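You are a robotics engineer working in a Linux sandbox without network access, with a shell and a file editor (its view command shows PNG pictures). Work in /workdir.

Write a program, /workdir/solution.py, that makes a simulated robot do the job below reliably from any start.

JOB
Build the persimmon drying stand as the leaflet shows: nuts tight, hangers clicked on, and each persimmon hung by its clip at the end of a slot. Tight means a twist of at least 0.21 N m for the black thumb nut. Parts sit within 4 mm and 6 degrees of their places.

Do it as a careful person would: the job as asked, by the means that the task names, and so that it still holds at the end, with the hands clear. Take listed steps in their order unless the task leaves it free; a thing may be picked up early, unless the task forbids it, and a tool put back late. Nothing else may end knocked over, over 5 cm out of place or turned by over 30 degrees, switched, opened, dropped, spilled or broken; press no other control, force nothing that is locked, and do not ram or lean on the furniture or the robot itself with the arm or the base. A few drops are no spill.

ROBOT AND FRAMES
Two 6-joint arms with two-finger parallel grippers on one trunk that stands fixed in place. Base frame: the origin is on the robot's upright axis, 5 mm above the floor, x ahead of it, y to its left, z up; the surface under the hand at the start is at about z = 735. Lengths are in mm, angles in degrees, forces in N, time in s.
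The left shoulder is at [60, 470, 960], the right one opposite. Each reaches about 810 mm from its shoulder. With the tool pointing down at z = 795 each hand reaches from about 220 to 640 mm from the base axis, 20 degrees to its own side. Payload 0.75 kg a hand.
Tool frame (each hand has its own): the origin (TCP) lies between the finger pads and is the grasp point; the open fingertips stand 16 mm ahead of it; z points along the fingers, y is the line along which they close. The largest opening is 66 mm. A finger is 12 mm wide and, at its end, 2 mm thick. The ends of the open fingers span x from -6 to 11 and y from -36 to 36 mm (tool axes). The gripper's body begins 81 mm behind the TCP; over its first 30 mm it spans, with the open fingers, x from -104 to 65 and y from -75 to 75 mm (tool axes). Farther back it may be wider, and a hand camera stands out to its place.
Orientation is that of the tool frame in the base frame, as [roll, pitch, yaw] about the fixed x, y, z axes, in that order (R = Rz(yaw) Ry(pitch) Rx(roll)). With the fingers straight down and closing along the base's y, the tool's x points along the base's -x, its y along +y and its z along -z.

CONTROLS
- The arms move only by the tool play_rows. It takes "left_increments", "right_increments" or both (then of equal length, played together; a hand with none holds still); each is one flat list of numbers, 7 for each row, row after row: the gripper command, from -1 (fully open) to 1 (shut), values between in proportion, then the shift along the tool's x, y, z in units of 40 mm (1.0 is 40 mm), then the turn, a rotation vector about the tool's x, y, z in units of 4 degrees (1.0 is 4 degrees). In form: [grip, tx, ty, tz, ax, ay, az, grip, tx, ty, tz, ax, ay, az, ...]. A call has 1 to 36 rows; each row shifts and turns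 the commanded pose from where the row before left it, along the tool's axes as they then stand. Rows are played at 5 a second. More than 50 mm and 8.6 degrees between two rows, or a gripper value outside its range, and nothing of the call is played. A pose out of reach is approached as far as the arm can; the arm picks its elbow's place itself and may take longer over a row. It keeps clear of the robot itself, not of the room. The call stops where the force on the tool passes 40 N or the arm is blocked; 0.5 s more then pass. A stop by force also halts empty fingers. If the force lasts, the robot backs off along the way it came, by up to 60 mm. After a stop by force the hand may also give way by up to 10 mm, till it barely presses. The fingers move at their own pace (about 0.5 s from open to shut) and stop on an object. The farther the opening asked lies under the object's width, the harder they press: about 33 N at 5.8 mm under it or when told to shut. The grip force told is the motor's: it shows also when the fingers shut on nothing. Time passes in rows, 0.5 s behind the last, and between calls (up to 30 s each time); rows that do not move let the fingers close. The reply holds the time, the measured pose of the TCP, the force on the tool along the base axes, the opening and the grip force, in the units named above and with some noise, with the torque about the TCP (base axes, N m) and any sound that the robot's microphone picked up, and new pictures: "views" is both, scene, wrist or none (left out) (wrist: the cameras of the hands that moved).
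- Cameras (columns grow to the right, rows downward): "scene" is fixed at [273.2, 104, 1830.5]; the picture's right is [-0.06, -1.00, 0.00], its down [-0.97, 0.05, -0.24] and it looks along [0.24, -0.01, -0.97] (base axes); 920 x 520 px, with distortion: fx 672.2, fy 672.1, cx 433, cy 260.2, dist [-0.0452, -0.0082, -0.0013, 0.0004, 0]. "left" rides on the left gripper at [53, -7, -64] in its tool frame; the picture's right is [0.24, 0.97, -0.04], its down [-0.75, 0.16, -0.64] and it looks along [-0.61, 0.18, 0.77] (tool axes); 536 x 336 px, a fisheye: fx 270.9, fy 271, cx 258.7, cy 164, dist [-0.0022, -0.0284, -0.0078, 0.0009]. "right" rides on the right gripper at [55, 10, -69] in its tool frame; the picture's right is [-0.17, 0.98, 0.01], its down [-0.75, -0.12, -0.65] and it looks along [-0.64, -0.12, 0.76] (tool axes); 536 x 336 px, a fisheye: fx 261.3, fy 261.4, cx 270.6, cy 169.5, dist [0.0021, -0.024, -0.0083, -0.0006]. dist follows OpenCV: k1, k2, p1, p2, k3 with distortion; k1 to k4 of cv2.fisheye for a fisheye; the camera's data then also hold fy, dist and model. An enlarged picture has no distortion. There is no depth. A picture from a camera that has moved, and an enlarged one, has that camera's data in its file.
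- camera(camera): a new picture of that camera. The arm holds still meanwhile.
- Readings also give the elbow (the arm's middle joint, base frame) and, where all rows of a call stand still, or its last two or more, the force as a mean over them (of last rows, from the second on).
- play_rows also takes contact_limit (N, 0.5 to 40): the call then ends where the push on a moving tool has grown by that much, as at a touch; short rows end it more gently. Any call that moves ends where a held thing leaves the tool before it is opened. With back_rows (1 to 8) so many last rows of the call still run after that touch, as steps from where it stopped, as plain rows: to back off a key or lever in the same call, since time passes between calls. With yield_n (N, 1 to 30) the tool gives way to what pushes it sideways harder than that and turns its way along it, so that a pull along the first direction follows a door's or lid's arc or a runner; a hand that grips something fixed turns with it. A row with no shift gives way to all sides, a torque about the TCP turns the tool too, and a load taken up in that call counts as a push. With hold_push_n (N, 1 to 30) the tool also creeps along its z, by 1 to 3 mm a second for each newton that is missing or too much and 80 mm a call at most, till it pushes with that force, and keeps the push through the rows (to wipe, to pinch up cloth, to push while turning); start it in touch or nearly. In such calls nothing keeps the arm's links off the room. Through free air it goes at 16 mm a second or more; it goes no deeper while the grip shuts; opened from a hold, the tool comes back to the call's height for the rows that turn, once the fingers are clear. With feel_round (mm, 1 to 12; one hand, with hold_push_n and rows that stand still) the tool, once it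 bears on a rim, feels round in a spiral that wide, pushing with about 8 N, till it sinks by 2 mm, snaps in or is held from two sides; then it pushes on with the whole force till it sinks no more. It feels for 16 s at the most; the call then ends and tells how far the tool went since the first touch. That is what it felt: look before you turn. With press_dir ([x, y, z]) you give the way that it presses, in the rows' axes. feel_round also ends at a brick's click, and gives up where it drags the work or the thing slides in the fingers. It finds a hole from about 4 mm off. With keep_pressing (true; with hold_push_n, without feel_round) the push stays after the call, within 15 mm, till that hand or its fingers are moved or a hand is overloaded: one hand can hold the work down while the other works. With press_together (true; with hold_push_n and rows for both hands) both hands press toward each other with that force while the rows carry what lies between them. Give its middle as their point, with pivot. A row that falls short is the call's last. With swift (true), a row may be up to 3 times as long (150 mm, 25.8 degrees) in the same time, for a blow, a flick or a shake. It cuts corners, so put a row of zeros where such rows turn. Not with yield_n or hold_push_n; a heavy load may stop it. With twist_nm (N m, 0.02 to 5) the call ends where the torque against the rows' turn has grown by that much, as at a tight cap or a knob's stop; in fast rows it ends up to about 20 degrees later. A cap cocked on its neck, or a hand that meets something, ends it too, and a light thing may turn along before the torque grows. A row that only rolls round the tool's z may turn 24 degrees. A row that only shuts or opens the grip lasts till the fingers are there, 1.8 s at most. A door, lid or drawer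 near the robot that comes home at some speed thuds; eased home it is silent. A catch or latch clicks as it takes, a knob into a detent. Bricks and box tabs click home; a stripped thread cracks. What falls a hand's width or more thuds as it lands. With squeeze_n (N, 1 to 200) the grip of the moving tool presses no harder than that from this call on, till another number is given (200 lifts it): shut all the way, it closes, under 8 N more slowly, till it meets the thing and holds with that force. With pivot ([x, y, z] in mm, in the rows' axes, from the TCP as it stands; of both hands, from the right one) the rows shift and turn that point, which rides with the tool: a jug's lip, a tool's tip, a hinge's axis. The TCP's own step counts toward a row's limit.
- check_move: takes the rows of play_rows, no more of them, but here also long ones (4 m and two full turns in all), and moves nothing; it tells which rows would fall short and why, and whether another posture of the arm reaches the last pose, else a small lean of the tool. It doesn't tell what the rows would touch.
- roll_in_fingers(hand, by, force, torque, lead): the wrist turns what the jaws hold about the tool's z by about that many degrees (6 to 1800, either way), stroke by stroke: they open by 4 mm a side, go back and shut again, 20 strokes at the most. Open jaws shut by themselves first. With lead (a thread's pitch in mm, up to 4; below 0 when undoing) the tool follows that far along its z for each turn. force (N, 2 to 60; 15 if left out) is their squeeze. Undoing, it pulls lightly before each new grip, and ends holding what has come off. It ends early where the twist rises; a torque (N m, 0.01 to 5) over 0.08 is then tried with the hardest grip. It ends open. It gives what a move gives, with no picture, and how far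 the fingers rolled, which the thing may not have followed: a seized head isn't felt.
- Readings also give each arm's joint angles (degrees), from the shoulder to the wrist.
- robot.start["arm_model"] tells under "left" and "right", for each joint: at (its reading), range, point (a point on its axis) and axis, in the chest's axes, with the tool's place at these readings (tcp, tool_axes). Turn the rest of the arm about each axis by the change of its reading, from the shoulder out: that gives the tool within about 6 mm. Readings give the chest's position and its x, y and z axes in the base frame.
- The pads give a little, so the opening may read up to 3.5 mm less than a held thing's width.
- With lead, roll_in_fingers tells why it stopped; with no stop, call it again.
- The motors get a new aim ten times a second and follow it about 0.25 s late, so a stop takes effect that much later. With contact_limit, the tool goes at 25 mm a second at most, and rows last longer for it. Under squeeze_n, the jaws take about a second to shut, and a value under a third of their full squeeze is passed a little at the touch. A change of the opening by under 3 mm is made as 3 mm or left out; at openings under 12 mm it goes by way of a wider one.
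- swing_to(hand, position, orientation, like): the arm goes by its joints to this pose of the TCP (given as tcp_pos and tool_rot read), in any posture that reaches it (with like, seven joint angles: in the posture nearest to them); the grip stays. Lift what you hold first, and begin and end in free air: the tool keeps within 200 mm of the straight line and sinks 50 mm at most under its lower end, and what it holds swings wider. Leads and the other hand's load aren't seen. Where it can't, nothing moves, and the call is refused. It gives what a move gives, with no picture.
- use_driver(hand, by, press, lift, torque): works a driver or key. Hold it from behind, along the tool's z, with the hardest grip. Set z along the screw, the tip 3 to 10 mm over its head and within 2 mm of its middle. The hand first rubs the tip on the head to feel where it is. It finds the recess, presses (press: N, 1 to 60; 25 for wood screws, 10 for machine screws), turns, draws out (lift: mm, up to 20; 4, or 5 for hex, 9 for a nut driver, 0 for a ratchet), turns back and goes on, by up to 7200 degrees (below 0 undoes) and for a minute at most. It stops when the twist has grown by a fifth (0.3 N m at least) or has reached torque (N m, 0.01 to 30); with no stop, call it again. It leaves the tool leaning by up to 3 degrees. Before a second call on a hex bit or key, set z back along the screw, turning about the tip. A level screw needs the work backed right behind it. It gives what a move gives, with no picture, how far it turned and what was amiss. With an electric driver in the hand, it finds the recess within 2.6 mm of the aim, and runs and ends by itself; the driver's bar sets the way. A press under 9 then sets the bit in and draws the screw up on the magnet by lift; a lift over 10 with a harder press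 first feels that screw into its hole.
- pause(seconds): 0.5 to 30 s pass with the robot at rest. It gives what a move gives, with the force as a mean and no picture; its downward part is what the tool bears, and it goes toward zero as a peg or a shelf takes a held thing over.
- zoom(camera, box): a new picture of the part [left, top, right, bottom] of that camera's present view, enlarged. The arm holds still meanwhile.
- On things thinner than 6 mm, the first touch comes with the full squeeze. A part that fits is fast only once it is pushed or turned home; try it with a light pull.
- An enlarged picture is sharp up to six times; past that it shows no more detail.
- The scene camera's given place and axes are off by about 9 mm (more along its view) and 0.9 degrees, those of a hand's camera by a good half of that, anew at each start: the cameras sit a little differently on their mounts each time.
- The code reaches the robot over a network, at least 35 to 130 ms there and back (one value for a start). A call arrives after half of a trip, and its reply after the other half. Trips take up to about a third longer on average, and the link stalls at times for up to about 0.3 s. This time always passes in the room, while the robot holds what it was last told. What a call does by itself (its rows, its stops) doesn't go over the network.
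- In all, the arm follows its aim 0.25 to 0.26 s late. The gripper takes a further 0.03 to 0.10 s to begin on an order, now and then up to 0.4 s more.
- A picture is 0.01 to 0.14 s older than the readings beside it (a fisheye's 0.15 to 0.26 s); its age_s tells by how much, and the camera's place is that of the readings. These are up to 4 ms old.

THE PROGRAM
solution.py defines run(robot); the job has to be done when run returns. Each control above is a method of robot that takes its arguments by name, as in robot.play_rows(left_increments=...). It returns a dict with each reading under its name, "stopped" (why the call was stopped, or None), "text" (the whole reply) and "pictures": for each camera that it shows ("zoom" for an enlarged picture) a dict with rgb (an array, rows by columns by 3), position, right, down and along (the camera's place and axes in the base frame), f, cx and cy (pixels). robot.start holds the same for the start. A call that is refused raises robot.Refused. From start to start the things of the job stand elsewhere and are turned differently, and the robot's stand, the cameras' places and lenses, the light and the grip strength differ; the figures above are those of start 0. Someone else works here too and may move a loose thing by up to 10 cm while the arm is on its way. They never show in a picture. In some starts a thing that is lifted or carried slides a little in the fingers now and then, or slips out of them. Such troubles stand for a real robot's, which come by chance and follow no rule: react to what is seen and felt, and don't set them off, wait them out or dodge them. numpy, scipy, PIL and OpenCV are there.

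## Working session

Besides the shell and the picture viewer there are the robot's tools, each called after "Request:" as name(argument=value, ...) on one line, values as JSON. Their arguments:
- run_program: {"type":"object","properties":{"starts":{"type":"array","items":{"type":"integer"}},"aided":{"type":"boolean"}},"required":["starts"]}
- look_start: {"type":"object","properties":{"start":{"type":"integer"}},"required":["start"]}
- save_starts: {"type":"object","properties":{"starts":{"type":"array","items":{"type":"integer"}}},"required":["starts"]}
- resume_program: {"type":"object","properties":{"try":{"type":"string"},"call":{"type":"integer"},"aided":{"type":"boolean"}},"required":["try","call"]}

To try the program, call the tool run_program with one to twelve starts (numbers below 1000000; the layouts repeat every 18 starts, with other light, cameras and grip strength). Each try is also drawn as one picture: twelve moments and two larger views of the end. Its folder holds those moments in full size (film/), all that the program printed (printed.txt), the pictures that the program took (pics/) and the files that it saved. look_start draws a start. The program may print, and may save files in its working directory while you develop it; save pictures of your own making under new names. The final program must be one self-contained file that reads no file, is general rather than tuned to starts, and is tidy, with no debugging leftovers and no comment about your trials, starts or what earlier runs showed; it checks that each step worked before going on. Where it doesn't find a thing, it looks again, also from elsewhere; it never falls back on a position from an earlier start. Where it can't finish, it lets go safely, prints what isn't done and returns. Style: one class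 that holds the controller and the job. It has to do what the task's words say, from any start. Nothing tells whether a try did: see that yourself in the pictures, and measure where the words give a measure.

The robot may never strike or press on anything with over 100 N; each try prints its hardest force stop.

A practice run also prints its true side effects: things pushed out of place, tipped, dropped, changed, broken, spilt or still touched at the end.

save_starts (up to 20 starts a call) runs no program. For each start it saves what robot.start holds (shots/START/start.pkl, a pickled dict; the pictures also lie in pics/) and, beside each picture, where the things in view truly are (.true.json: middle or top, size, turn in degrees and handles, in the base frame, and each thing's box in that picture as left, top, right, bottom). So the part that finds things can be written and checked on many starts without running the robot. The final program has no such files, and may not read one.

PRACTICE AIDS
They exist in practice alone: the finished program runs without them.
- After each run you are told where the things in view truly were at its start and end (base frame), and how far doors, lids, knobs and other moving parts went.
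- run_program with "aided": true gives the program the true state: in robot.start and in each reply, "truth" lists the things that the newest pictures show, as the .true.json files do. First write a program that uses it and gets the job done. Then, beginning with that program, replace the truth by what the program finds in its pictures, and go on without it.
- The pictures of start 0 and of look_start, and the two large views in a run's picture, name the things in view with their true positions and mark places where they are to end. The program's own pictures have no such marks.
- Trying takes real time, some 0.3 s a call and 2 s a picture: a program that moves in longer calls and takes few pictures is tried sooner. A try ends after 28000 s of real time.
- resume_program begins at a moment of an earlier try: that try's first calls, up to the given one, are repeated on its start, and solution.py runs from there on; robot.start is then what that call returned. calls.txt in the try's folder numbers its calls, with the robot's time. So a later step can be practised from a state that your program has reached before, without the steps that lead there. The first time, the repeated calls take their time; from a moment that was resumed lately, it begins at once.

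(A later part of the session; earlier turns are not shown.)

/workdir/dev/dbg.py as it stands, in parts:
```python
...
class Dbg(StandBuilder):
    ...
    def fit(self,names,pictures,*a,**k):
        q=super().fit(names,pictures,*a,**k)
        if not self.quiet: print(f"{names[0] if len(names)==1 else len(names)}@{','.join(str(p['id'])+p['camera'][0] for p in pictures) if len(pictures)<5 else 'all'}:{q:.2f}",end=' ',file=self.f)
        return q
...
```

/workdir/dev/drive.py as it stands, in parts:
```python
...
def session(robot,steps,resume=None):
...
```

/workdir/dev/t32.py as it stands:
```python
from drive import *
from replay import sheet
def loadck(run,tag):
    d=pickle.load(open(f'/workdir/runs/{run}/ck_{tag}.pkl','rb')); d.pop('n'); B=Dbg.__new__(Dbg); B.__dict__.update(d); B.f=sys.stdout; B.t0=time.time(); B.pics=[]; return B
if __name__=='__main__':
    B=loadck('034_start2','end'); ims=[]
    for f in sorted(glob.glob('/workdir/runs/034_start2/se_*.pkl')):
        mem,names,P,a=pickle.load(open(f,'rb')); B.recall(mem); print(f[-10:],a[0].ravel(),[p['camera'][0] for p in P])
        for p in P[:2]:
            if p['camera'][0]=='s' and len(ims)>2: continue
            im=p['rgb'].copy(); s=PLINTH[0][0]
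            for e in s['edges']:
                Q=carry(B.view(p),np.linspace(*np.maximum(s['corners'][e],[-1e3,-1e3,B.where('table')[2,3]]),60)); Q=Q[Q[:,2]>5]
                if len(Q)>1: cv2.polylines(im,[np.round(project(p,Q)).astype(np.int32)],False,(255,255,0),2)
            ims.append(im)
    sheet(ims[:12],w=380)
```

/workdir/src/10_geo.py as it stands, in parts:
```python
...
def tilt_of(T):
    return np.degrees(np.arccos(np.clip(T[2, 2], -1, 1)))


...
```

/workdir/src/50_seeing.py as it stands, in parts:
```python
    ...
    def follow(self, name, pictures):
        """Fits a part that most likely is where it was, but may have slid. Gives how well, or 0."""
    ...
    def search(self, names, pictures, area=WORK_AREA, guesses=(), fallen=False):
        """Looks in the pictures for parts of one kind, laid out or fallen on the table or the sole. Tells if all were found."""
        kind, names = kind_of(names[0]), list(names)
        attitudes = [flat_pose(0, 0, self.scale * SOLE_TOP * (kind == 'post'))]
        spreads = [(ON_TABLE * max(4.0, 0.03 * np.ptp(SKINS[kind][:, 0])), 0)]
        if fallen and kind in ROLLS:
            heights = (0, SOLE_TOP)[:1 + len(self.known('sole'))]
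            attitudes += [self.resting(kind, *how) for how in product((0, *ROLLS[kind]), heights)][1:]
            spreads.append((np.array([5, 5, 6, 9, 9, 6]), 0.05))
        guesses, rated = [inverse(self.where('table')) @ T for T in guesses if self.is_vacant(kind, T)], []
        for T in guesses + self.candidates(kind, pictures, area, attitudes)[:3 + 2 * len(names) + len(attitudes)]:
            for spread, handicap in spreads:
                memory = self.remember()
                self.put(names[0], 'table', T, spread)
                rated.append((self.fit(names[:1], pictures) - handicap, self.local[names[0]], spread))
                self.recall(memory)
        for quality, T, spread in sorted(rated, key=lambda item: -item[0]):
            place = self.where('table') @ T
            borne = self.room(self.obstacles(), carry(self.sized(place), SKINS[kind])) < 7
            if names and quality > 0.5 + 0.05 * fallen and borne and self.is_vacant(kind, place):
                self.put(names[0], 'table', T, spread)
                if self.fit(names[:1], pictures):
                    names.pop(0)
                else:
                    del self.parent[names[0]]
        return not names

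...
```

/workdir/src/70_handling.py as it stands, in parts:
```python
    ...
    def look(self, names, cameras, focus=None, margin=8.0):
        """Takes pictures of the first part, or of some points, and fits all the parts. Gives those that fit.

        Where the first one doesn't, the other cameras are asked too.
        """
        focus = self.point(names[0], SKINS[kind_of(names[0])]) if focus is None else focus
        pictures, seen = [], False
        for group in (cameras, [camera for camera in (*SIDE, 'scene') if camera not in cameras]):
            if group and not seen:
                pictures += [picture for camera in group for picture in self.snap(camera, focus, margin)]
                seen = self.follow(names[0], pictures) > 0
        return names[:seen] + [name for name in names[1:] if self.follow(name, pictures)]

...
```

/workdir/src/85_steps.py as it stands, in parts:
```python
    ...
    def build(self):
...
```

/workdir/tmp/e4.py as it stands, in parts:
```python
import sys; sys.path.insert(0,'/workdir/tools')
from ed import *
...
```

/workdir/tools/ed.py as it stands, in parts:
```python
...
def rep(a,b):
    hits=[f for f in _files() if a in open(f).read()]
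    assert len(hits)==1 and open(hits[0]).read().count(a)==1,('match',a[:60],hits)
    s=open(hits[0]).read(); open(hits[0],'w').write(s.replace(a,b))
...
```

```bash
cd /workdir && cat src/60_moving.py dev/drive.py; cat tools/sum tools/ed.py
```

```text
    # ---- moving

    def opening(self, hand):
        return self.reply[hand + '_opening']

    def note(self, reply):
        self.reply = reply
        self.clicked |= any(sound in str(reply.get('heard')) for sound in ('snap', 'click'))
        self.joints = {hand: backward(hand, read_pose(reply, hand)) for hand in SIDE}

    def play(self, aims, swiftest=8.3, **options):
        """Commands a list of joint angles for each given hand, one for each row."""
        paths = {hand: [forward(hand, self.aim[hand])] for hand in aims}
        for row in zip(*aims.values()):
            steps = [(path, path[-1], forward(hand, q)) for (hand, path), q in zip(paths.items(), row)]
            count = 1 + int(max(max(np.divide(gap(A, B), (48, swiftest))) for _, A, B in steps))
            for path, A, B in steps:
                path += [blend(A, B, (i + 1) / count) for i in range(count)]
        rows = {hand: [[self.jaws[hand], *D[:3, 3] / 40, *turn_of(D) / 4] for D in np.linalg.solve(path[:-1], path[1:])]
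                for hand, path in paths.items()}
        for first in range(0, max(map(len, rows.values())), 36):
            self.note(self.robot.play_rows(**options, **{hand + '_increments': np.ravel(rows[hand][first:first + 36]).tolist()
                                                         for hand in aims}))
            if self.reply['stopped']:
                self.aim.update({hand: self.joints[hand] for hand in aims})
                raise RuntimeError(f"the arm was stopped: {self.reply['stopped']}")
        self.aim.update({hand: aims[hand][-1] for hand in aims})

    def anchor(self, hand):
        """Rows count from the last command; this makes it a known one, at which the arm rests."""
        self.aim[hand] = self.joints[hand] + self.slack[hand].mean(0) * burden(hand, self.joints[hand])
        T = forward(hand, self.aim[hand])
        self.note(self.robot.swing_to(hand=hand, position=T[:3, 3].tolist(), like=self.reply[hand + '_joint angles'],
                                      orientation=Rotation.from_matrix(T[:3, :3]).as_euler('xyz', degrees=True).tolist()))

    def lag(self, hand, q):
        return np.choose(self.sense[hand], self.slack[hand]) * burden(hand, q)

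    def learn(self, hand, moved):
        """Notes how far the joints that have just moved freely stay behind their command."""
        q = self.joints[hand]
        error = (self.aim[hand] - q - self.lag(hand, q)) / burden(hand, q)
        self.slack[hand][self.sense[hand], range(6)] += moved * np.clip(error, -1, 1) * [0.1, 0.35, 0.15, 0.05, 0.05, 0.05]

    def lead(self, hand, path):
        """Commands that take the joints along a path in spite of their friction."""
        turns = np.asarray(path) - self.joints[hand]
        first = turns[(np.abs(turns) > STIR).argmax(0), range(6)]
        self.sense[hand] = np.where(np.abs(first) > STIR, first > 0, self.sense[hand])
        q = self.joints[hand]
        aims = [q + self.lag(hand, q)]
        for following in path:
            moving = (np.abs(following - q) > STIR) | ((following > q) == self.sense[hand])
            self.sense[hand], q = np.where(moving, following > q, self.sense[hand]), np.where(moving, following, q)
            aims.append(q + self.lag(hand, q))
        return aims

    def swing(self, hand, stations, pace=34.0):
        """Goes by the joints through stations, starting and ending softly, and comes to rest."""
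        stations = np.array([self.joints[hand], *stations])
        fine = np.concatenate([stations[:1]] + [np.linspace(a, b, 2 + int(np.abs(b - a).max() / 4))[1:]
                                                for a, b in zip(stations, stations[1:])])
        poses = [forward(hand, q) for q in fine]
        rows = np.cumsum([0] + [max(np.divide(gap(A, B), (pace, pace / 5.5))) + 1e-6 for A, B in zip(poses, poses[1:])])
        count = int(rows[-1]) + 4
        speed = np.minimum(np.minimum(np.arange(count) + 0.5, count - 0.5 - np.arange(count)) / 3, 1)
        progress = np.cumsum(speed) / speed.sum() * rows[-1]
        aims = self.lead(hand, np.column_stack([np.interp(progress, rows, angles) for angles in fine.T]))
        self.play({hand: aims + aims[-1:] * 2})
        self.learn(hand, np.abs(aims[-1] - aims[-4]) > 3 * STIR)

    def parking(self, hand):
        return backward(hand, pose((150, 260 * SIDE[hand], TABLE_HEIGHT + 290), tool_axes(-65 * SIDE[hand])))

    def glide(self, hand, T, pace=14.0):
        """Goes straight to a pose."""
        stations = [self.angles(hand, blend(self.where(hand), T, t)) for t in (0.25, 0.5, 0.75, 1)]
        self.swing(hand, np.clip(stations, *STOPS), pace)

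    def miss(self, hand, T, keys):
        """How far points that ride with the hand are from where a pose of the hand would put them."""
        return carry(T, keys) - carry(self.where(hand), keys)

    def nudge(self, hand, T, keys):
        """One small step toward a pose, caring most for some points of the tool and sparing the sticky shoulder."""
        q, care = self.joints[hand], np.array([1, 1, 0.6]) / np.sqrt(len(keys))
        slopes = [jacobian(hand, q, point) for point in carry(forward(hand, q), keys)]
        rows = [care[:, None] * J[:3] for J in slopes] + [0.5 * slopes[0][3:]]
        errors = [*(care * self.miss(hand, T, keys)), 0.5 * turn_of(T @ inverse(self.where(hand))), np.zeros(6)]
        for reluctance in (0.5, 50):
            damping = np.diag([0.3, reluctance, 0.3, 0.1, 0.1, 0.1])
            step = 0.85 * np.linalg.lstsq(np.vstack(rows + [damping]), np.concatenate(errors), rcond=None)[0]
            if (step[1] > 0) == self.sense[hand][1] or abs(step[1]) > 0.35:
                break
        lag = self.lag(hand, q)
        self.sense[hand] = np.where(np.abs(step) > STIR, step > 0, self.sense[hand])
        self.play({hand: [self.aim[hand] + step + REVERSAL * (self.lag(hand, q) - lag)]})
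        self.learn(hand, (self.joints[hand] - q) * (2 * self.sense[hand] - 1) > STIR)

    def settle(self, hand, T, keys=(PAD,), tolerance=1.0):
        for _ in range(8):
            if np.linalg.norm(self.miss(hand, T, keys), axis=1).max() < tolerance:
                return
            self.nudge(hand, T, keys)

    def creep(self, hand, T, keys, back=UP, tolerance=0.7):
        """Comes to a pose from one side in small steps, starting over from a little way back till it arrives in line."""
        for attempt in range(30):
            miss = self.miss(hand, T, keys)
            left = -(miss @ back).mean()
            if left < 0.8 and np.linalg.norm(np.cross(miss, back), axis=1).max() < tolerance * (1 + attempt / 20):
                return
            self.nudge(hand, shifted(T, (5 if left < -0.8 else left - np.clip(left / 2, 0.5, 4)) * back), keys)

    def push(self, hand, T, most, wiggle=0.0, least=0.0, deepest=4.0):
        """Sinks to a pose, pressing harder while it is held up, with a force between least and most at the end.

        Gives how far above the pose it stops.
        """
        self.sense[hand] = (self.angles(hand, shifted(T, -UP)) > self.angles(hand, T)).astype(int)
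        lag = np.where([0, 1, 1, 0, 1, 0], self.lag(hand, self.joints[hand]), self.slack[hand].mean(0))
        self.clicked = False
        force, step, left = 0.0, 2.5, self.where(hand)[2, 3] - T[2, 3]
        for _ in range(40):
            height, q = left, self.angles(hand, shifted(T, max(left - step, min(left - 1.5, -1)) * UP))
            shakes = [turn(a * UP) @ X * wiggle for a in range(0, 360, 60) if wiggle and force > 4 and left > 2]
            self.play({hand: [q + lag + give(hand, q, shake - force * UP) for shake in (*shakes, 0)]})
            left = self.where(hand)[2, 3] - T[2, 3]
            stalled = height - left < 0.5
            if left < -deepest or self.clicked or stalled and force >= (least if left < 1.5 else most):
                break
            force = min(force + 3, most) if stalled else max(force - 2 * max(height - left - step, 0), 0)
            step = np.clip(1.5 * (height - left), 2, 5)
        self.play({hand: [self.joints[hand] + lag]})
        return left

    def roll(self, hand, angle, pace=15.0):
        """Turns the wrist alone. Gives the twist with which the tool then bears on what it holds."""
        aims = self.aim[hand] + np.outer(np.linspace(0, angle, int(abs(angle) / pace) + 2)[1:], np.eye(6)[5])
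        self.sense[hand][5] = angle > 0
        self.play({hand: aims}, swiftest=24)
        return self.reply[hand + '_wrist_torque'][2]

    def set_jaws(self, hand, opening, squeeze=200):
        self.jaws[hand] = float(np.clip(1 - opening / 33, -1, 1))
        self.play({hand: [self.aim[hand]] * 3}, squeeze_n=squeeze)

    def load(self, hand):
        return next((name for name in self.known() if self.parent[name] == hand), None)

    def obstacles(self, without=(), hand=None):
        """The solids in a hand's way: the robot's plinth, the parts and the other hand."""
        bodies = [PLINTH, *self.bodies([name for name in self.known() if name not in without])]
        return bodies + (self.bodies([OTHER[hand]]) + [(PALM + BRACKET, self.where(OTHER[hand]))] if hand else [])

    def room(self, obstacles, points, far=30.0):
        return min(distance(obstacles, points, far), points[:, 2].min() - self.where('table')[2, 3])

    def raised(self, hand, q, height):
        """The posture with the hand at least that high over the table, drawn in if the arm is too short."""
        T = forward(hand, q)
        T[2, 3] = max(T[2, 3], TABLE_HEIGHT + height)
        wrist = T[:3, 3] - LINKS[4, 0] * T[:3, 2] - SHOULDER[hand]
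        T[:2, 3] -= max(np.linalg.norm(wrist[:2]) - np.sqrt(598**2 - wrist[2]**2), 0) * unit(wrist[:2])
        return np.clip(backward(hand, T), *LIMITS)

    def travel(self, hand, goal):
        """Goes to a posture on the lowest of some arched ways that keeps clear of everything, with its load level."""
        load, start = self.load(hand), self.joints[hand]
        points, obstacles = hull_of(self.opening(hand)), self.obstacles([load], hand)
        if load:
            points = np.concatenate([points, carry(self.sized(self.local[load]), SKINS[kind_of(load)])])

        def room_at(q):
            return self.room(obstacles, carry(self.where(hand, {hand: q}), points))

        ends = [(forward(hand, q), room_at(q)) for q in (start, goal)]
        lowest = 150 * (gap(ends[0][0], ends[1][0])[0] > 80)
        best, chosen = -np.inf, None
        for first, second in sorted(product((lowest, 210, 280, 340), repeat=2), key=sum):
            stations = [start, self.raised(hand, start, first), self.raised(hand, goal, second), goal]
            way = [q for a, b in zip(stations, stations[1:]) for q in np.linspace(a, b, 2 + int(np.abs(b - a).max() / 2.5))[1:]]
            if load:
                way = [levelled(hand, q, up) for q, up in zip(way, np.linspace(*(T[2, :3] for T, _ in ends), len(way)))]
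            spare = np.inf
            for q in way:
                wanted = min(25, *(room - 1 + 0.15 * gap(forward(hand, q), T)[0] for T, room in ends))
                spare = min(spare, room_at(q) - wanted)
                if spare < best:
                    break
            if spare > best:
                best, chosen = spare, way
            if best > 0:
                break
        self.swing(hand, chosen, 26.0 if load else 36.0)

    def park(self, hand):
        if gap(forward(hand, self.joints[hand]), forward(hand, self.parking(hand)))[0] > 25:
            self.travel(hand, self.parking(hand))

"""Runs steps with checkpoints, for resume_program."""
from dbg import *
import traceback
class Proxy:
    def __init__(s,robot,n=0): s._r=robot; s.n=n; s.start=robot.start; s.Refused=robot.Refused; s.B=None
    def __getattr__(s,k):
        f=getattr(s._r,k)
        def g(**a):
            s.n+=1; r=f(**a)
            if r.get('truth') and k in('zoom','camera'): s.B.truth=r['truth']
            return r
        return g
def rr(v,n=1): return '['+' '.join(f'{x:.{n}f}' for x in np.ravel(v))+']'
class Drv(Dbg):
    trace=False; clicked=False; limit=3300; stop_after=None; fumbles=0; max_troubles=8
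    def guard(s):
        if time.time()-s.t0>s.limit: raise TimeoutError('watchdog')
    def plan(s,name,*a,**k):
        s.guard(); t=time.time(); r=super().plan(name,*a,**k)
        if time.time()-t>15: s.log('plan',name,bool(r),time.time()-t)
        return r
    def fit(s,*a,**k): s.guard(); return super().fit(*a,**k)
    def find_load(s,hand):
        n=s.load(hand); b=s.local[n]; q=s.quiet; s.quiet=1; r=super().find_load(hand); s.quiet=q; s.log('LOAD',n,r,rr(turn_of(s.local[n]@inverse(b))),'tilt',tilt_of(s.where(n)),*[rr(e) for _,e in s.compare([n])]); return r
    def ck(s,tag):
        pickle.dump({k:v for k,v in s.__dict__.items() if k not in('robot','f','pics','t0')}|dict(n=s.robot.n),open(f'ck_{tag}.pkl','wb')); s.log('CK',tag,s.robot.n)
    def look(s,names,cameras,*a,**k):
        s.keep=True; s.pics=[]; before=s.remember(); r=super().look(names,cameras,*a,**k)
        if s.pics: pickle.dump((before,names,[{k:v for k,v in p.items() if k!='blurred'} for p in s.pics]),open(f"lk_{s.pics[0]['id']:03d}.pkl",'wb'))
        if s.quiet<2 or len(r)<len(names): s.log('look',*[f"{n} d{rr((s.local[n]-before[1][n])[:3,3])}{gap(s.local[n],before[1][n])[1]:.1f}"+''.join(' e'+rr(e) for _,e in s.compare([n])) for n in r])
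        return r
    def play(s,aims,**k):
        super().play(aims,**k)
        for h in aims: open('lags.txt','a').write(' '.join(map(str,[SIDE[h],*s.joints[h].round(2),*(s.aim[h]-s.joints[h]).round(2),*s.reply[h+'_force'],*s.reply[h+'_wrist_torque']]))+'\n')
        if s.trace:
            for h in aims: s.log('   ',h[0],rr(carry(s.where(h),(3,0,TIP))),'lag',rr(s.aim[h]-s.joints[h],2),'F',rr(s.reply[h+'_force'],0),'o',s.opening(h),s.reply.get('sound') or '')
    def settle(s,hand,T,keys=(PAD,),*a,**k):
        n=s.robot.n; m=s.miss(hand,T,keys); super().settle(hand,T,keys,*a,**k); s.log('settle',s.robot.n-n,rr(m),rr(s.miss(hand,T,keys)),gap(T,s.where(hand))[1])
    def creep(s,hand,T,keys,*a,**k):
        n=s.robot.n; super().creep(hand,T,keys,*a,**k); s.log('creep',s.robot.n-n,rr(s.miss(hand,T,keys)),gap(T,s.where(hand))[1])
    def push(s,hand,T,*a,**k):
        n=s.robot.n; t=s.trace; s.trace=s.tracepush; r=super().push(hand,T,*a,**k); s.trace=t; s.log('push',s.robot.n-n,r,rr(s.miss(hand,T,[PAD]))); return r
    tracepush=False
    def note(s,r):
        super().note(r)
        x={k:v for k,v in r.items() if k not in('text','truth','pictures','clock') and not k.startswith(('left','right','chest')) and v}
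        if x: s.log('REPLY',x)
    def tow(s):
        try: super().tow()
        finally: s.trace=False
    def lead(s,hand,path):
        if len(path)==30 and s.jaws[hand]>.99 and s.opening(hand)<3 and s.where(hand)[2,3]<790: s.trace=True; s.log('TOW',hand,180-tilt_of(s.where(hand)),'top',s.point('sole',SOLE_TOP*UP)[2])
        return super().lead(hand,path)
    def nut_height(s,*a):
        q=s.quiet; s.quiet=2; h=super().nut_height(*a); s.quiet=q; print(f'h={h:.2f}',end=' ',file=s.f); return h
    def grasp(s,name,hand,grip,width):
        s.log('GRASP',name,hand,'lean',round(180-tilt_of(grip)),'w',width,rr(s.where(name)[:3,3],0)); super().grasp(name,hand,grip,width)
    def report(s,t):
        s.log('TROUBLE',t); s.ck('trouble%d'%s.robot.n); s.max_troubles-=1
        if s.max_troubles<=0: raise TimeoutError('too many troubles')
    def done(s,step):
        if step not in s.__dict__.setdefault('logged',[]): s.logged.append(step); s.ck('_'.join(map(str,step)))
        if step==s.stop_after: raise TimeoutError('stop')
    def survey(s):
        s.keep=True; s.pics=[]; q=s.quiet; s.quiet=1; super().survey(); s.quiet=q; s.save('survey.pkl'); s.pics=[]
        E=s.compare(); m=np.median([e for _,e in E if e is not None] or [np.zeros(5)],0)
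        s.log('SURVEY',len(s.known()),round(s.scale,3),rr(m),*[n+(rr(e-m) if e is not None else ' MISSING') for n,e in E if e is None or np.abs(e-m).max()>3.5]); s.ck('survey')
    def confirm(s,step,name):
        P=s.nearest(name,s.place(*step)); s.log('CONFIRM',step,rr(carry(s.where(name),KEYS[step[0]][0])-carry(P,KEYS[step[0]][0])),rr(turn_of(inverse(P)@s.where(name)))); super().confirm(step,name)
    def find(s,name,overview,hands):
        s.log('FIND',name); super().find(name,overview,hands)
        s.log('FOUND',name,*((rr(s.where(name)[:3,3]),tilt_of(s.where(name)),*[rr(e) for _,e in s.compare([name])]) if name in s.parent else ['NOT']))
    def search(s,names,pictures,*a,**k):
        if k.get('fallen'): pickle.dump((s.remember(),names,[{k:v for k,v in p.items() if k!='blurred'} for p in pictures],a),open(f"se_{pictures[0]['id']:03d}.pkl",'wb'))
        q=s.quiet; s.quiet=max(q,1); r=super().search(names,pictures,*a,**k); s.quiet=q; return r
    def refresh(s):
        q=s.quiet; s.quiet=max(q,1); super().refresh(); s.quiet=q; s.log('refreshed')
def session(robot,steps,resume=None):
    P=Proxy(robot)
    if resume:
        d=pickle.load(open('/workdir/runs/%s/ck_%s.pkl'%resume,'rb')); P.n=d.pop('n'); B=Drv.__new__(Drv); B.__dict__.update(d)
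        B.robot=P; B.f=open('log.txt','w'); B.t0=time.time(); B.pics=[]; B.trace=B.tracepush=False; B.stop_after=None; B.limit=3300; B.max_troubles=8; B.__dict__.setdefault('last_seen',{})
    else: B=Drv(P)
    P.B=B
    try: steps(B)
    except TimeoutError as e: B.log('ENDED',e)
    except Exception: B.log(traceback.format_exc(limit=-3))
    B.log('CPU',round(time.process_time()),'MB',__import__('resource').getrusage(0).ru_maxrss//1024); B.ck('end')
#!/bin/bash
# sum RUN : troubles and last step of each start
for d in /workdir/runs/$1*; do echo "== ${d##*/} last: $(grep -o 'CK [a-z]*_*[-0-9_]* ' $d/log.txt | grep -v -E 'trouble|end' | tail -1) $(tail -1 $d/log.txt | cut -c1-12)"; grep -E "TROUBLE|FOUND|LOAD|ENDED|Error|MISSING|^  File|\] plan" $d/log.txt | sed 's/.*\[ *[0-9]* *\([0-9]*\)\] \([A-Zp]\)/\1 \2/; s/the arm was stopped: stopped in//; s/; the commanded pose is now the measured one//' | cut -c1-150; done
"""Tiny editing helpers for src/*.py"""
import glob,re
def _files(): return sorted(glob.glob('/workdir/src/*.py'))
def rep(a,b):
    hits=[f for f in _files() if a in open(f).read()]
    assert len(hits)==1 and open(hits[0]).read().count(a)==1,('match',a[:60],hits)
    s=open(hits[0]).read(); open(hits[0],'w').write(s.replace(a,b))
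def fn(text,name=None):
    """replace the function/method with that name by text ('' deletes)"""
    text=text.strip('\n'); name=name or re.search(r'def (\w+)',text).group(1); n=0
    for f in _files():
        L=open(f).read().split('\n')
        for i,l in enumerate(L):
            m=re.match(r'( {0,4})def %s\('%name,l)
            if m:
                ind=len(m.group(1)); j=i+1
                while j<len(L) and (not L[j].strip() or len(L[j])-len(L[j].lstrip())>ind): j+=1
                if text:
                    while not L[j-1].strip(): j-=1
                L[i:j]=text.split('\n') if text else ([] if j<len(L) else ['']); open(f,'w').write('\n'.join(L)); n+=1; break
    assert n==1,(name,n)
```

```bash
cd /workdir && ls tmp/e*.py | sort -V | tail -3; ls runs | tail -12; cat solution.py; grep -n "names\[:" src/70_handling.py; ps aux | grep python | head
```

```text
tmp/e2.py
tmp/e3.py
tmp/e4.py
035_start3
035_start4
035_start8
035_start9
036_start1
036_start11
036_start13
036_start14
036_start15
036_start17
036_start3
036_start7
import sys; sys.path.insert(0,'/workdir/dev')
from drive import *
def steps(B): B.build()
def run(robot): session(robot,steps)
15:        return names[:seen] + [name for name in names[1:] if self.follow(name, pictures)]
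agent     9327  0.0  0.0   4320  2652 ?        S    18:10   0:00 grep python
```

```bash
cd /workdir && cat > tmp/e5.py <<'EOF'
import sys; sys.path.insert(0,'/workdir/tools')
from ed import *
rep("seen = self.follow(names[0], pictures) > 0","seen = bool(self.follow(names[0], pictures))")
rep("""                rated.append((self.fit(names[:1], pictures) - handicap, self.local[names[0]], spread))
""","""                quality = self.fit(names[:1], pictures) - handicap
                rated.append((quality - 0.07 * (tilt_of(self.local[names[0]]) > 45), self.local[names[0]], spread))
""")
EOF
python tmp/e5.py; cat dev/dbg.py; du -sh runs; df -h /workdir | tail -1
```

```text
"""Development wrapper: logging, truth comparison, overlays."""
import os
os.environ['OMP_NUM_THREADS']='1'; os.environ['OPENBLAS_NUM_THREADS']='1'
import glob, pickle, time, types, sys
from PIL import Image
core = types.ModuleType('core'); SRC=''.join(open(f).read() for f in sorted(glob.glob('/workdir/src/*.py')))
import linecache; linecache.cache['core.py']=(len(SRC),None,SRC.splitlines(True),'core.py')
exec(compile(SRC,'core.py','exec'),core.__dict__); sys.modules['core']=core
from core import *
np.set_printoptions(precision=2, suppress=True, linewidth=220)
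def truth_things(tr):
    out=[]
    for t in tr or []:
        k=t['name'].split()[-1]
        if k in COUNT: out.append((k,np.array(t['centre']),t['yaw']+(90 if k in('hanger','block') else 0),t['tilt']))
    return out
class Dbg(StandBuilder):
    draw=False; keep=False
    def __init__(self, robot, out='log.txt'):
        self.f=open(out,'w') if out else sys.stdout; self.pics=[]; self.t0=time.time(); self.count=0; self.truth=robot.start.get('truth'); self.quiet=0
        super().__init__(robot)
    def log(self,*a): print(f"[{time.time()-self.t0:4.0f} {self.reply['clock']:5.0f}]",*[round(float(x),2) if isinstance(x,(float,np.floating)) else x for x in a],file=self.f,flush=True)
    def overlay(self,p,names=None,fn=None,hands=False):
        im=p['rgb'].copy(); view=inverse(self.where(p['camera'],p['joints']))
        for n in names or self.known():
            m=outline(p,SHAPES[kind_of(n)],view@self.sized(self.where(n,p['joints'])),self.scenery(p),most=500,spacing=5)
            for u,v in np.round(m['pixels']).astype(int): im[v,u]=(255,0,255)
        if hands:
            for solids,T in self.scenery(p)[len(self.known()):]:
                for s in solids:
                    for e in s['edges']:
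                        P=carry(T,np.linspace(*s['corners'][e],20)); P=P[P[:,2]>5]
                        if len(P)>1: cv2.polylines(im,[np.round(project(p,P)).astype(np.int32)],False,(255,255,0))
        if p['camera']!='scene camera': im=im[::-1,::-1]
        if fn: Image.fromarray(im).save(fn)
        return im
    def compare(self,names=None):
        th=truth_things(self.truth); out=[]
        for n in names or self.parts:
            if n not in self.parent: out.append((n,None)); continue
            k=kind_of(n); S=SKINS[k]; c=self.point(n,(S.min(0)+S.max(0))/2); T=self.where(n)
            c2=[t for t in th if t[0]==k]
            if not c2: continue
            t=min(c2,key=lambda t:np.linalg.norm(t[1]-c))
            out.append((n,np.r_[c-t[1],wrap(yaw_of(T)-t[2],PERIOD[k]) if k!='persimmon' else 0,tilt_of(T)-t[3]]))
        return out
    def snap(self,*a,**k):
        r=super().snap(*a,**k)
        for p in r:
            p['id']=self.count; self.count+=1
            if self.keep: self.pics.append(p)
        return r
    def fit(self,names,pictures,*a,**k):
        q=super().fit(names,pictures,*a,**k)
        if not self.quiet: print(f"{names[0] if len(names)==1 else len(names)}@{','.join(str(p['id'])+p['camera'][0] for p in pictures) if len(pictures)<5 else 'all'}:{q:.2f}",end=' ',file=self.f)
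        return q
    def search(self,names,pictures,*a,**k):
        t=time.time(); r=super().search(names,pictures,*a,**k)
        if not self.quiet: self.log('search',names[0],r,time.time()-t)
        return r
    def save(self,fn='data.pkl'):
        pickle.dump(dict(start=self.robot.start,pics=[{k:v for k,v in p.items() if k!='blurred'} for p in self.pics],memory=self.remember()),open(fn,'wb'))
6.2G	runs
/dev/vda        252G  8.0G   74G  10% /
```

```bash
cd /workdir && cat > solution.py <<'EOF'
import sys; sys.path.insert(0,'/workdir/dev')
from drive import *
def steps(B):
    B.stop_after=('post',-1); B.max_troubles=3
    B.build()
def run(robot): session(robot,steps)
EOF
```

```text
(no output)
```

Request:
run_program(starts=[17,3], aided=true)

```text
start 17: the program ran to its end; ended at 492 s after 246 calls; force stops 1, the hardest at 40 N; side effects: none; picture: runs/037_start17/film.png
truly, at the start (base frame, mm): drying stand sole middle [596.0, 95.0, 746.0], turned -83.0 degrees; notched beam middle [456.0, 32.0, 744.0], turned -84.0 degrees; stand post middle [578.0, -150.0, 821.0], turned 91.0 degrees; stand post middle [645.0, -155.0, 821.0], turned -3.0 degrees; peeled persimmon middle [343.0, 255.0, 773.0], turned -107.0 degrees; peeled persimmon middle [479.0, 320.0, 773.0], turned -92.0 degrees; peeled persimmon middle [617.0, 329.0, 773.0], turned -122.0 degrees; peeled persimmon middle [386.0, 367.0, 773.0], turned -110.0 degrees; peeled persimmon middle [494.0, 452.0, 773.0], turned -90.0 degrees; peeled persimmon middle [595.0, 420.0, 773.0], turned -101.0 degrees; black thumb nut middle [338.0, -48.0, 741.0], turned -75.0 degrees; black thumb nut middle [398.0, -97.0, 741.0], turned -62.0 degrees; green fruit hanger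 middle [477.0, -343.0, 750.0], turned 2.0 degrees; green fruit hanger middle [562.0, -294.0, 750.0], turned -15.0 degrees; green fruit hanger middle [689.0, -282.0, 750.0], turned -7.0 degrees; post block middle [612.0, -152.0, 746.0], turned -93.0 degrees
truly, at the end (base frame, mm): drying stand sole middle [361.0, 18.0, 746.0], turned -90.0 degrees; notched beam middle [328.0, 55.0, 772.0], turned -89.0 degrees; stand post middle [578.0, -150.0, 821.0], turned 91.0 degrees; stand post middle [645.0, -155.0, 821.0], turned -3.0 degrees; peeled persimmon middle [260.0, 338.0, 773.0], turned -35.0 degrees; peeled persimmon middle [356.0, 506.0, 773.0], turned -31.0 degrees; peeled persimmon middle [617.0, 329.0, 773.0], turned -122.0 degrees; peeled persimmon middle [386.0, 367.0, 773.0], turned -110.0 degrees; peeled persimmon middle [494.0, 452.0, 773.0], turned -90.0 degrees; peeled persimmon middle [595.0, 420.0, 773.0], turned -101.0 degrees; black thumb nut middle [355.0, -407.0, 741.0], turned -3.0 degrees; black thumb nut middle [354.0, -288.0, 741.0], turned 33.0 degrees; green fruit hanger middle [477.0, -343.0, 750.0], turned 2.0 degrees; green fruit hanger middle [562.0, -294.0, 750.0], turned -15.0 degrees; green fruit hanger middle [689.0, -282.0, 750.0], turned -7.0 degrees; post block middle [612.0, -152.0, 746.0], turned -93.0 degrees

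start 3: the program ran to its end; ended at 468 s after 245 calls; force stops 0; side effects: ps post is still touched; picture: runs/037_start3/film.png
truly, at the start (base frame, mm): drying stand sole middle [596.0, -65.0, 754.0], turned -108.0 degrees; notched beam middle [375.0, -30.0, 752.0], turned -121.0 degrees; stand post middle [494.0, -320.0, 822.0], turned 75.0 degrees; stand post middle [553.0, -336.0, 822.0], turned 161.0 degrees; peeled persimmon middle [373.0, 181.0, 778.0], turned -103.0 degrees; peeled persimmon middle [482.0, 175.0, 778.0], turned -71.0 degrees; peeled persimmon middle [671.0, 149.0, 778.0], turned -94.0 degrees; peeled persimmon middle [496.0, 302.0, 778.0], turned -142.0 degrees; peeled persimmon middle [576.0, 272.0, 778.0], turned -69.0 degrees; peeled persimmon middle [702.0, 250.0, 778.0], turned -95.0 degrees; black thumb nut middle [426.0, -266.0, 749.0], turned -99.0 degrees; black thumb nut middle [299.0, -298.0, 749.0], turned -129.0 degrees; green fruit hanger middle [370.0, -451.0, 757.0], turned 24.0 degrees; green fruit hanger middle [455.0, -444.0, 757.0], turned 6.0 degrees; green fruit hanger middle [572.0, -494.0, 757.0], turned 37.0 degrees; post block middle [524.0, -328.0, 754.0], turned -105.0 degrees
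truly, at the end (base frame, mm): drying stand sole middle [354.0, -3.0, 754.0], turned -91.0 degrees; notched beam middle [296.0, -2.0, 777.0], turned -90.0 degrees; stand post middle [494.0, -320.0, 824.0], turned 75.0 degrees; stand post middle [554.0, -336.0, 822.0], turned 161.0 degrees; peeled persimmon middle [351.0, 288.0, 778.0], turned -90.0 degrees; peeled persimmon middle [518.0, 432.0, 778.0], turned -72.0 degrees; peeled persimmon middle [671.0, 149.0, 778.0], turned -94.0 degrees; peeled persimmon middle [496.0, 302.0, 778.0], turned -142.0 degrees; peeled persimmon middle [576.0, 272.0, 778.0], turned -69.0 degrees; peeled persimmon middle [702.0, 250.0, 778.0], turned -95.0 degrees; black thumb nut middle [426.0, -266.0, 749.0], turned -99.0 degrees; black thumb nut middle [470.0, 72.0, 749.0], turned 180.0 degrees; green fruit hanger middle [370.0, -451.0, 757.0], turned 24.0 degrees; green fruit hanger middle [455.0, -444.0, 757.0], turned 6.0 degrees; green fruit hanger middle [572.0, -494.0, 757.0], turned 37.0 degrees; post block middle [524.0, -328.0, 754.0], turned -105.0 degrees
```

```bash
cd /workdir && tools/sum 037; for s in 17 3; do echo; grep -n -A40 "TOW left" runs/037_start$s/log.txt | cut -c1-210 | head -60; done
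```

```text
== 037_start17 last: CK survey  [ 438   492]
253 TROUBLE  row 7 (left hand): the held thing left the tool
275 FOUND persimmon 2 [342.2 252.2 732.9] 0.01 [0.2 -1.8 -0.1 0.0 0.0]
417 TROUBLE  row 13 (left hand): the force on the tool passed its limit at 40 N (the readings are from after the stop)
478 FOUND sole [361.3 17.3 732.4] 0.04 [0.3 -0.7 0.0 -0.3 0.0]
492 FOUND beam [328.6 54.3 782.4] 179.2 [0.8 -0.7 -1.2 -0.2 179.2]
492 TROUBLE the beam cannot be moved
492 ENDED too many troubles
== 037_start3 last: CK sole  [ 442   467]
185 TROUBLE the beam is not where it was
205 FOUND beam [399.4 69.2 741.5] 0.04 [5.4 1.2 0.1 -0.4 0.0]
303 TROUBLE the sole or the beam did not follow the fingers
467 TROUBLE the post 2 has slipped
467 ENDED too many troubles

52:[ 356   406] TOW left 4.63 top 759.29
53-[ 356   406] TOW right 39.77 top 759.29
54-[ 358   407]     l [579.8 234.3 746.9] lag [-0.73 0.16 -0.48 -0.54 0.76 0.09] F [5 2 8] o 0.0 
55-[ 358   407]     r [618.8 -45.4 752.9] lag [0.42 1.92 -0.06 1.13 1.24 -0.81] F [9 6 14] o 0.0 
56-[ 359   408]     l [554.8 231.4 751.0] lag [-0.40 -1.82 -0.18 -0.47 1.11 0.10] F [16 -6 -2] o 0.0 
57-[ 359   408]     r [593.2 -50.1 754.9] lag [0.90 -0.69 0.08 0.52 1.13 -0.29] F [14 8 6] o 0.0 
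58-[ 362   410]     l [529.8 232.2 753.3] lag [-0.46 -1.35 -0.53 -0.28 1.13 0.07] F [14 -5 -2] o 0.0 
59-[ 362   410]     r [568.1 -50.4 757.4] lag [0.99 -1.10 0.76 0.72 0.41 -0.23] F [9 5 6] o 0.0 
60-[ 365   411]     l [499.4 233.3 753.3] lag [-0.72 -1.44 -0.08 -0.26 0.51 -0.14] F [15 -5 1] o 0.0 
61-[ 365   411]     r [531.8 -51.4 756.8] lag [1.08 -1.43 0.70 0.52 0.36 0.01] F [11 4 3] o 0.0 
62-[ 367   413]     l [453.4 227.5 753.6] lag [-0.89 -1.31 0.12 -0.38 0.41 -0.07] F [14 -4 3] o 0.0 
63-[ 367   413]     r [475.9 -57.8 756.4] lag [0.97 -1.56 0.31 0.76 0.65 -0.15] F [11 7 2] o 0.0 
64-[ 372   417] REPLY {'stopped': 'stopped in row 13 (left hand): the force on the tool passed its limit at 40 N (the readings are from after the stop); the commanded pose is now the measured one', 'stops so fa
65-[ 372   417] TROUBLE the arm was stopped: stopped in row 13 (left hand): the force on the tool passed its limit at 40 N (the readings are from after the stop); the commanded pose is now the measured one
66-[ 372   417] CK trouble203 203
67-[ 373   417] REPLY {'stops so far': '1, the hardest at 40 N'}
68-[ 374   421] REPLY {'stops so far': '1, the hardest at 40 N'}
69-[ 375   422] REPLY {'stops so far': '1, the hardest at 40 N'}
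70-[ 376   425] REPLY {'stops so far': '1, the hardest at 40 N'}
71-[ 378   429] REPLY {'stops so far': '1, the hardest at 40 N'}
72-[ 380   433] REPLY {'stops so far': '1, the hardest at 40 N'}
73-[ 385   433] FIND sole
74-[ 386   437] REPLY {'stops so far': '1, the hardest at 40 N'}
75-[ 388   441] REPLY {'stops so far': '1, the hardest at 40 N'}
76-[ 389   443] REPLY {'stops so far': '1, the hardest at 40 N'}
77-[ 392   447] REPLY {'stops so far': '1, the hardest at 40 N'}
78-[ 393   449] REPLY {'stops so far': '1, the hardest at 40 N'}
79-[ 394   451] REPLY {'stops so far': '1, the hardest at 40 N'}
80-[ 396   453] REPLY {'stops so far': '1, the hardest at 40 N'}
81-[ 397   456] REPLY {'stops so far': '1, the hardest at 40 N'}
82-[ 399   458] REPLY {'stops so far': '1, the hardest at 40 N'}
83-[ 401   461] REPLY {'stops so far': '1, the hardest at 40 N'}
84-[ 402   462] REPLY {'stops so far': '1, the hardest at 40 N'}
85-[ 403   465] REPLY {'stops so far': '1, the hardest at 40 N'}
86-[ 405   467] REPLY {'stops so far': '1, the hardest at 40 N'}
87-[ 409   473] REPLY {'stops so far': '1, the hardest at 40 N'}
88-[ 411   475] REPLY {'stops so far': '1, the hardest at 40 N'}
89-[ 412   478] REPLY {'stops so far': '1, the hardest at 40 N'}
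90-[ 416   478] FOUND sole [361.3 17.3 732.4] 0.04 [0.3 -0.7 0.0 -0.3 0.0]
91-[ 417   478] FIND beam
92-[ 418   482] REPLY {'stops so far': '1, the hardest at 40 N'}

35:[ 272   293] TOW left 41.79 top 766.27
36-[ 272   293] TOW right 4.77 top 766.27
37-[ 273   294]     l [644.0 53.5 762.6] lag [-0.50 -0.86 0.88 -0.33 0.74 0.15] F [15 -6 4] o 0.0 
38-[ 273   294]     r [557.9 -188.2 755.4] lag [0.66 -2.10 0.12 0.38 0.15 0.02] F [15 4 0] o 0.0 
39-[ 275   295]     l [615.0 62.7 763.7] lag [-0.65 -1.03 0.23 -0.11 0.68 -0.03] F [0 3 4] o 0.0 
40-[ 275   295]     r [537.4 -184.1 758.7] lag [0.81 -1.47 -0.38 0.44 1.10 0.19] F [12 3 -1] o 0.0 
41-[ 278   296]     l [585.6 70.1 766.2] lag [-0.54 -1.13 0.48 -0.50 0.85 0.06] F [15 -8 3] o 0.0 
42-[ 278   296]     r [516.1 -178.2 760.9] lag [0.77 -1.54 0.31 0.60 0.36 0.10] F [10 1 3] o 0.0 
43-[ 279   297]     l [585.1 70.2 766.2] lag [0.02 -0.01 0.07 0.01 -0.21 -0.10] F [-1 -0 6] o 0.0 
44-[ 279   297]     r [515.6 -178.1 760.7] lag [-0.04 -0.01 -0.01 -0.00 -0.07 -0.04] F [-1 -1 5] o 0.0 
45-[ 282   300]     l [584.9 69.1 837.5] lag [-0.01 -3.19 -0.55 -0.16 0.15 -0.08] F [-0 0 -6] o 0.0 
46-[ 285   303]     r [513.7 -178.5 828.5] lag [-0.01 -2.49 -1.45 0.07 0.86 -0.03] F [0 -0 -5] o 0.0 
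47-sole@67l,68r,69s:0.83 sole@67l,68r,69s:0.00 beam@67l,68r,69s:0.90 [ 287   303] look sole d[4.3 0.6 -0.1]0.7 e[4.1 -0.4 0.1 -0.3 0.0] beam d[-1.1 -1.8 -0.2]0.2 e[4.5 0.5 0.1 -0.4 1.0]
48-[ 287   303] TROUBLE the sole or the beam did not follow the fingers
49-[ 287   303] CK trouble157 157
50-[ 304   321] refreshed
51-sole@77l,78r,79s:0.89 [ 330   348] look sole d[-0.1 -0.3 -0.0]0.1 e[4.0 -0.8 0.0 -0.3 0.1]
52-[ 347   363] settle 1 [0.6 -0.6 -2.1] [0.5 0.5 0.5] 0.23
53-[ 352   369] settle 1 [-1.3 -1.3 -3.6] [0.0 -0.0 -0.4] 0.12
54:[ 354   371] TOW left 23.9 top 766.56
55-[ 354   371] TOW right 0.9 top 766.56
56-[ 356   372]     l [592.0 68.8 757.2] lag [-0.50 -1.39 -0.87 -0.08 1.08 -0.26] F [14 -8 -0] o 0.0 
57-[ 356   372]     r [516.6 -179.0 755.5] lag [0.53 0.13 0.48 0.17 0.27 -0.03] F [4 -1 9] o 0.0 
58-[ 358   373]     l [569.4 75.0 760.8] lag [-0.65 -1.73 0.90 -0.03 0.27 -0.45] F [14 -8 1] o 0.0 
59-[ 358   373]     r [499.9 -175.1 757.4] lag [0.74 -1.67 0.04 0.60 0.76 0.08] F [12 3 2] o 0.0 
60-[ 360   374]     l [546.2 81.3 764.5] lag [-0.72 -1.58 0.85 -0.04 0.40 -0.51] F [13 -7 3] o 0.0 
61-[ 360   374]     r [482.5 -170.5 759.6] lag [0.77 -1.52 0.25 0.58 0.40 0.03] F [8 2 2] o 0.0 
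62-[ 362   376]     l [514.0 91.4 764.9] lag [-0.78 -1.44 0.97 -0.43 0.37 -0.42] F [11 -5 4] o 0.0 
63-[ 362   376]     r [461.8 -164.7 760.3] lag [0.96 -1.49 0.51 0.69 -0.08 0.02] F [11 4 3] o 0.0 
64-[ 365   378]     l [463.2 105.8 764.1] lag [-0.92 -1.04 0.39 -0.37 0.82 -0.37] F [13 -8 5] o 0.0 
65-[ 365   378]     r [428.8 -154.9 762.0] lag [1.14 -1.25 0.66 0.66 -0.22 0.17] F [13 4 6] o 0.0 
66-[ 370   381]     l [355.3 131.3 762.1] lag [-0.97 -1.12 1.05 -0.69 -0.32 0.33] F [10 -6 4] o 0.0 
67-[ 370   381]     r [354.0 -130.7 762.3] lag [1.08 -1.06 0.69 0.90 -0.33 0.08] F [10 3 7] o 0.0 
68-[ 371   382]     l [354.1 131.8 760.8] lag [0.05 -0.09 -0.15 0.06 0.04 -0.26] F [-1 2 3] o 0.0 
69-[ 371   382]     r [353.1 -131.3 760.7] lag [0.01 -0.09 -0.23 -0.13 0.22 0.09] F [-3 -3 4] o 0.0 
70-[ 375   384]     l [353.7 131.3 829.7] lag [-0.16 -2.48 -0.49 -0.02 0.03 -0.02] F [1 -0 -5] o 0.0 
71-[ 376   388]     r [353.9 -131.4 829.2] lag [0.04 -2.51 -0.53 0.20 0.24 -0.28] F [-1 0 -4] o 0.0 
72-sole@80l,81r,82s:0.77 sole@80l,81r,82s:0.00 beam@80l,81r,82s:0.94 [ 378   388] look sole d[3.7 -2.6 -0.1]0.6 e[4.4 0.7 -0.1 0.2 0.0] beam d[5.5 -3.3 0.0]0.2 e[4.4 1.3 0.0 0.2 1.0]
73-[ 378   388] GRASP beam right lean 0 w 26.88 [326 -34 766]
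74-beam@83r:0.91 [ 383   397] look beam d[-0.8 -0.0 0.0]0.0 e[4.4 0.5 0.1 0.2 1.0]
75-[ 386   402] settle 3 [0.0 -0.3 -5.2] [0.3 0.5 -0.2] 0.42
76-beam@84r:0.84 beam@84r:0.00 [ 390   406] look beam d[-0.2 -0.1 0.2]0.4 e[4.3 0.3 0.2 -0.6 0.8]
77-beam@85r:0.84 beam@85r:0.00 [ 392   409] look beam d[-0.0 0.1 -0.0]0.1 e[4.0 0.9 -0.3 0.1 -0.8]
78-[ 395   413] settle 2 [-0.5 -0.6 -6.1] [0.3 -0.3 0.0] 0.16
79-beam@86l,87r,88s:0.91 [ 400   417] look beam d[0.2 0.1 -0.4]0.3 e[4.2 1.1 0.2 -0.8 0.4]
80-[ 400   417] GRASP nut 1 right lean 40 w 27.36 [302 -297 742]
81-nut 1@89r:0.63 nut 1@89r:0.00 [ 409   428] look nut 1 d[0.3 -0.4 0.0]0.7 e[3.4 0.5 0.3 -0.3 0.0]
82-[ 411   432] settle 1 [-4.1 2.0 -3.5] [-0.7 0.2 -0.6] 0.18
83-nut 1@90r:0.76 nut 1@90r:0.00 [ 414   436] look nut 1 d[0.4 0.0 0.3]0.2 e[2.8 0.7 -0.1 0.4 0.3]
84-nut 1@91r:0.72 nut 1@91r:0.00 [ 421   444] look nut 1 d[-0.0 -0.0 -0.0]0.1 e[5.2 0.2 0.6 -0.1 -0.8]
85-[ 424   448] settle 2 [-1.2 -0.4 -7.4] [0.7 -0.3 -0.3] 0.38
86-nut 1@92l,93r,94s:0.64 nut 1@92l,93r,94s:0.00 [ 430   452] look nut 1 d[-0.3 0.1 -0.4]0.7 e[5.0 0.5 0.7 -0.1 0.3]
87-[ 430   452] CK sole 234
88-[ 430   452] GRASP post 2 right lean 5 w 24.96 [497 -320 768]
89-post 2@95r:0.85 post 2@95r:0.00 [ 434   459] look post 2 d[0.1 -0.2 -0.0]0.2 e[3.3 -0.2 0.7 -0.2 0.2]
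90-[ 436   463] settle 2 [0.2 -0.6 -4.8] [-0.1 0.1 0.2] 0.18
91-post 2@96r:0.00 post 2@96r:0.00 post 2@96r,97l,98s:0.00 post 2@96r,97l,98s:0.00 [ 442   467] look
92-[ 442   467] TROUBLE the post 2 has slipped
93-[ 442   467] CK trouble245 245
94-[ 442   467] ENDED too many troubles
```

```bash
cd /workdir; sed -i "s/if k not in('text','truth','pictures','clock') and/if k not in('text','truth','pictures','clock','stops so far') and/" dev/drive.py; tail -8 runs/037_start3/lags.txt; tail -12 runs/037_start3/calls.txt | cut -c1-200; echo; sed -n 200,205p runs/037_start17/calls.txt | cut -c1-260; ls runs/037_start17/*.pkl | grep se_; ls runs/037_start3/pics | tail -8; cat tools/mont.py; cat dev/lk.py
```

```text
-1 40.82 55.13 59.84 47.02 43.97 105.9 -0.12 -3.21 0.35 0.1 0.11 0.02 8.4 9.8 -4.8 0.01 -0.22 -0.18
-1 40.81 55.01 60.18 47.25 43.99 105.54 -0.11 -3.1 0.01 -0.13 0.09 0.37 10.4 8.8 -5.6 -0.04 -0.04 0.01
-1 15.88 29.31 82.24 6.83 71.82 31.55 -0.13 -0.34 0.21 0.03 -0.2 -0.13 1.3 1.1 3.3 -0.14 0.26 0.03
-1 16.12 32.65 86.3 6.97 64.79 31.32 0.08 -0.43 0.06 0.04 -0.16 0.06 2.2 -0.1 3.5 -0.01 0.28 0.05
-1 16.09 33.01 86.22 6.99 64.5 31.26 -0.13 -0.47 0.43 -0.01 -0.56 0.15 0.2 0.7 2.4 -0.04 0.26 0.02
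-1 16.0 33.17 86.44 7.08 64.2 31.29 -0.05 -0.55 0.43 -0.16 -0.55 0.22 1.7 0.2 3.2 -0.1 0.26 0.06
-1 15.99 33.12 86.61 7.03 63.98 31.37 -0.04 -0.5 0.26 -0.11 -0.34 0.14 3.8 1.4 5.4 0.01 0.35 -0.01
-1 15.92 29.64 84.53 6.94 69.3 31.77 -0.06 -2.47 -0.74 -0.15 0.54 0.04 1.5 0.8 -5.4 0.09 -0.23 -0.05
234 451.8 s zoom
235 453.3 s play_rows
236 458.8 s play_rows
237 458.8 s zoom
238 461.6 s play_rows
239 462.3 s play_rows
240 463.1 s play_rows
241 464.5 s play_rows
242 467.2 s play_rows
243 467.3 s zoom
244 467.5 s zoom
245 467.6 s zoom

200 409.8 s play_rows
201 411.4 s play_rows
202 413.2 s play_rows
203 416.6 s play_rows
204 417.4 s swing_to
205 420.8 s play_rows
runs/037_start17/se_061.pkl
runs/037_start17/se_085.pkl
runs/037_start17/se_087.pkl
runs/037_start17/se_089.pkl
runs/037_start17/se_091.pkl
runs/037_start17/se_093.pkl
271_zoom.json
271_zoom.png
277_zoom.json
277_zoom.png
278_zoom.json
278_zoom.png
279_zoom.json
279_zoom.png
import sys
from PIL import Image, ImageDraw
out, cols, w = sys.argv[1], int(sys.argv[2]), int(sys.argv[3])
fs = sys.argv[4:]
ims = [Image.open(f).convert('RGB') for f in fs]
h = max(int(i.height*w/i.width) for i in ims)
rows = (len(ims)+cols-1)//cols
M = Image.new('RGB', (cols*w, rows*h))
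for k, (i, f) in enumerate(zip(ims, fs)):
    j = i.resize((w, int(i.height*w/i.width)), Image.LANCZOS)
    ImageDraw.Draw(j).text((3, 3), f.split('/')[-1], fill=(255, 255, 0))
    M.paste(j, ((k % cols)*w, (k//cols)*h))
M.save(out, quality=92)
"""lk.py run:id[:name] ... : refit a logged look, draw met (green) and unmet (red) marks"""
from t32 import *
import core
def refit(run,i,name=None,least=.05):
    tag=sorted(glob.glob(f'/workdir/runs/{run}/ck_*.pkl'))[0].split('ck_')[-1][:-4]
    C=loadck(run,tag); mem,n,P=pickle.load(open(f'/workdir/runs/{run}/lk_{int(i):03d}.pkl','rb')); C.recall(mem); C.quiet=1; name=[x for x in n if x.startswith(name or '')][0]
    rec=[]; last={}; o,m=core.outline,core.match_edges
    def o2(p,*a,**k):
        r=o(p,*a,**k)
        if len(r['points'])>=12: rec.append((p,r))
        return r
    def m2(*a):
        r=m(*a); last.update(met=r[2],rec=list(rec),state=r[0]); rec.clear(); return r
    core.outline,core.match_edges=o2,m2; q=C.fit([name],P,least=least); core.outline,core.match_edges=o,m
    ims=[]; k=0
    for p,r in last.get('rec',[]):
        im=p['rgb'].copy(); met=last['met'][k:k+len(r['points'])]; k+=len(met)
        for (u,v),g,s in zip(r['pixels'],met,r['sides']): cv2.circle(im,(int(u),int(v)),2 if s[0]!=s[1] else 1,(int(255*(1-g)),int(255*g),255*int(g<.2)),-1)
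        ims.append(im[::-1,::-1])
    print(run,i,name,round(q,2),round(float(last['state']@last['state']),1) if last else None,(C.local[name]-mem[1][name])[:3,3].round(1)); return ims
if __name__=='__main__': sheet([im for a in sys.argv[1:] for im in refit(*a.split(':'))],w=390)
```

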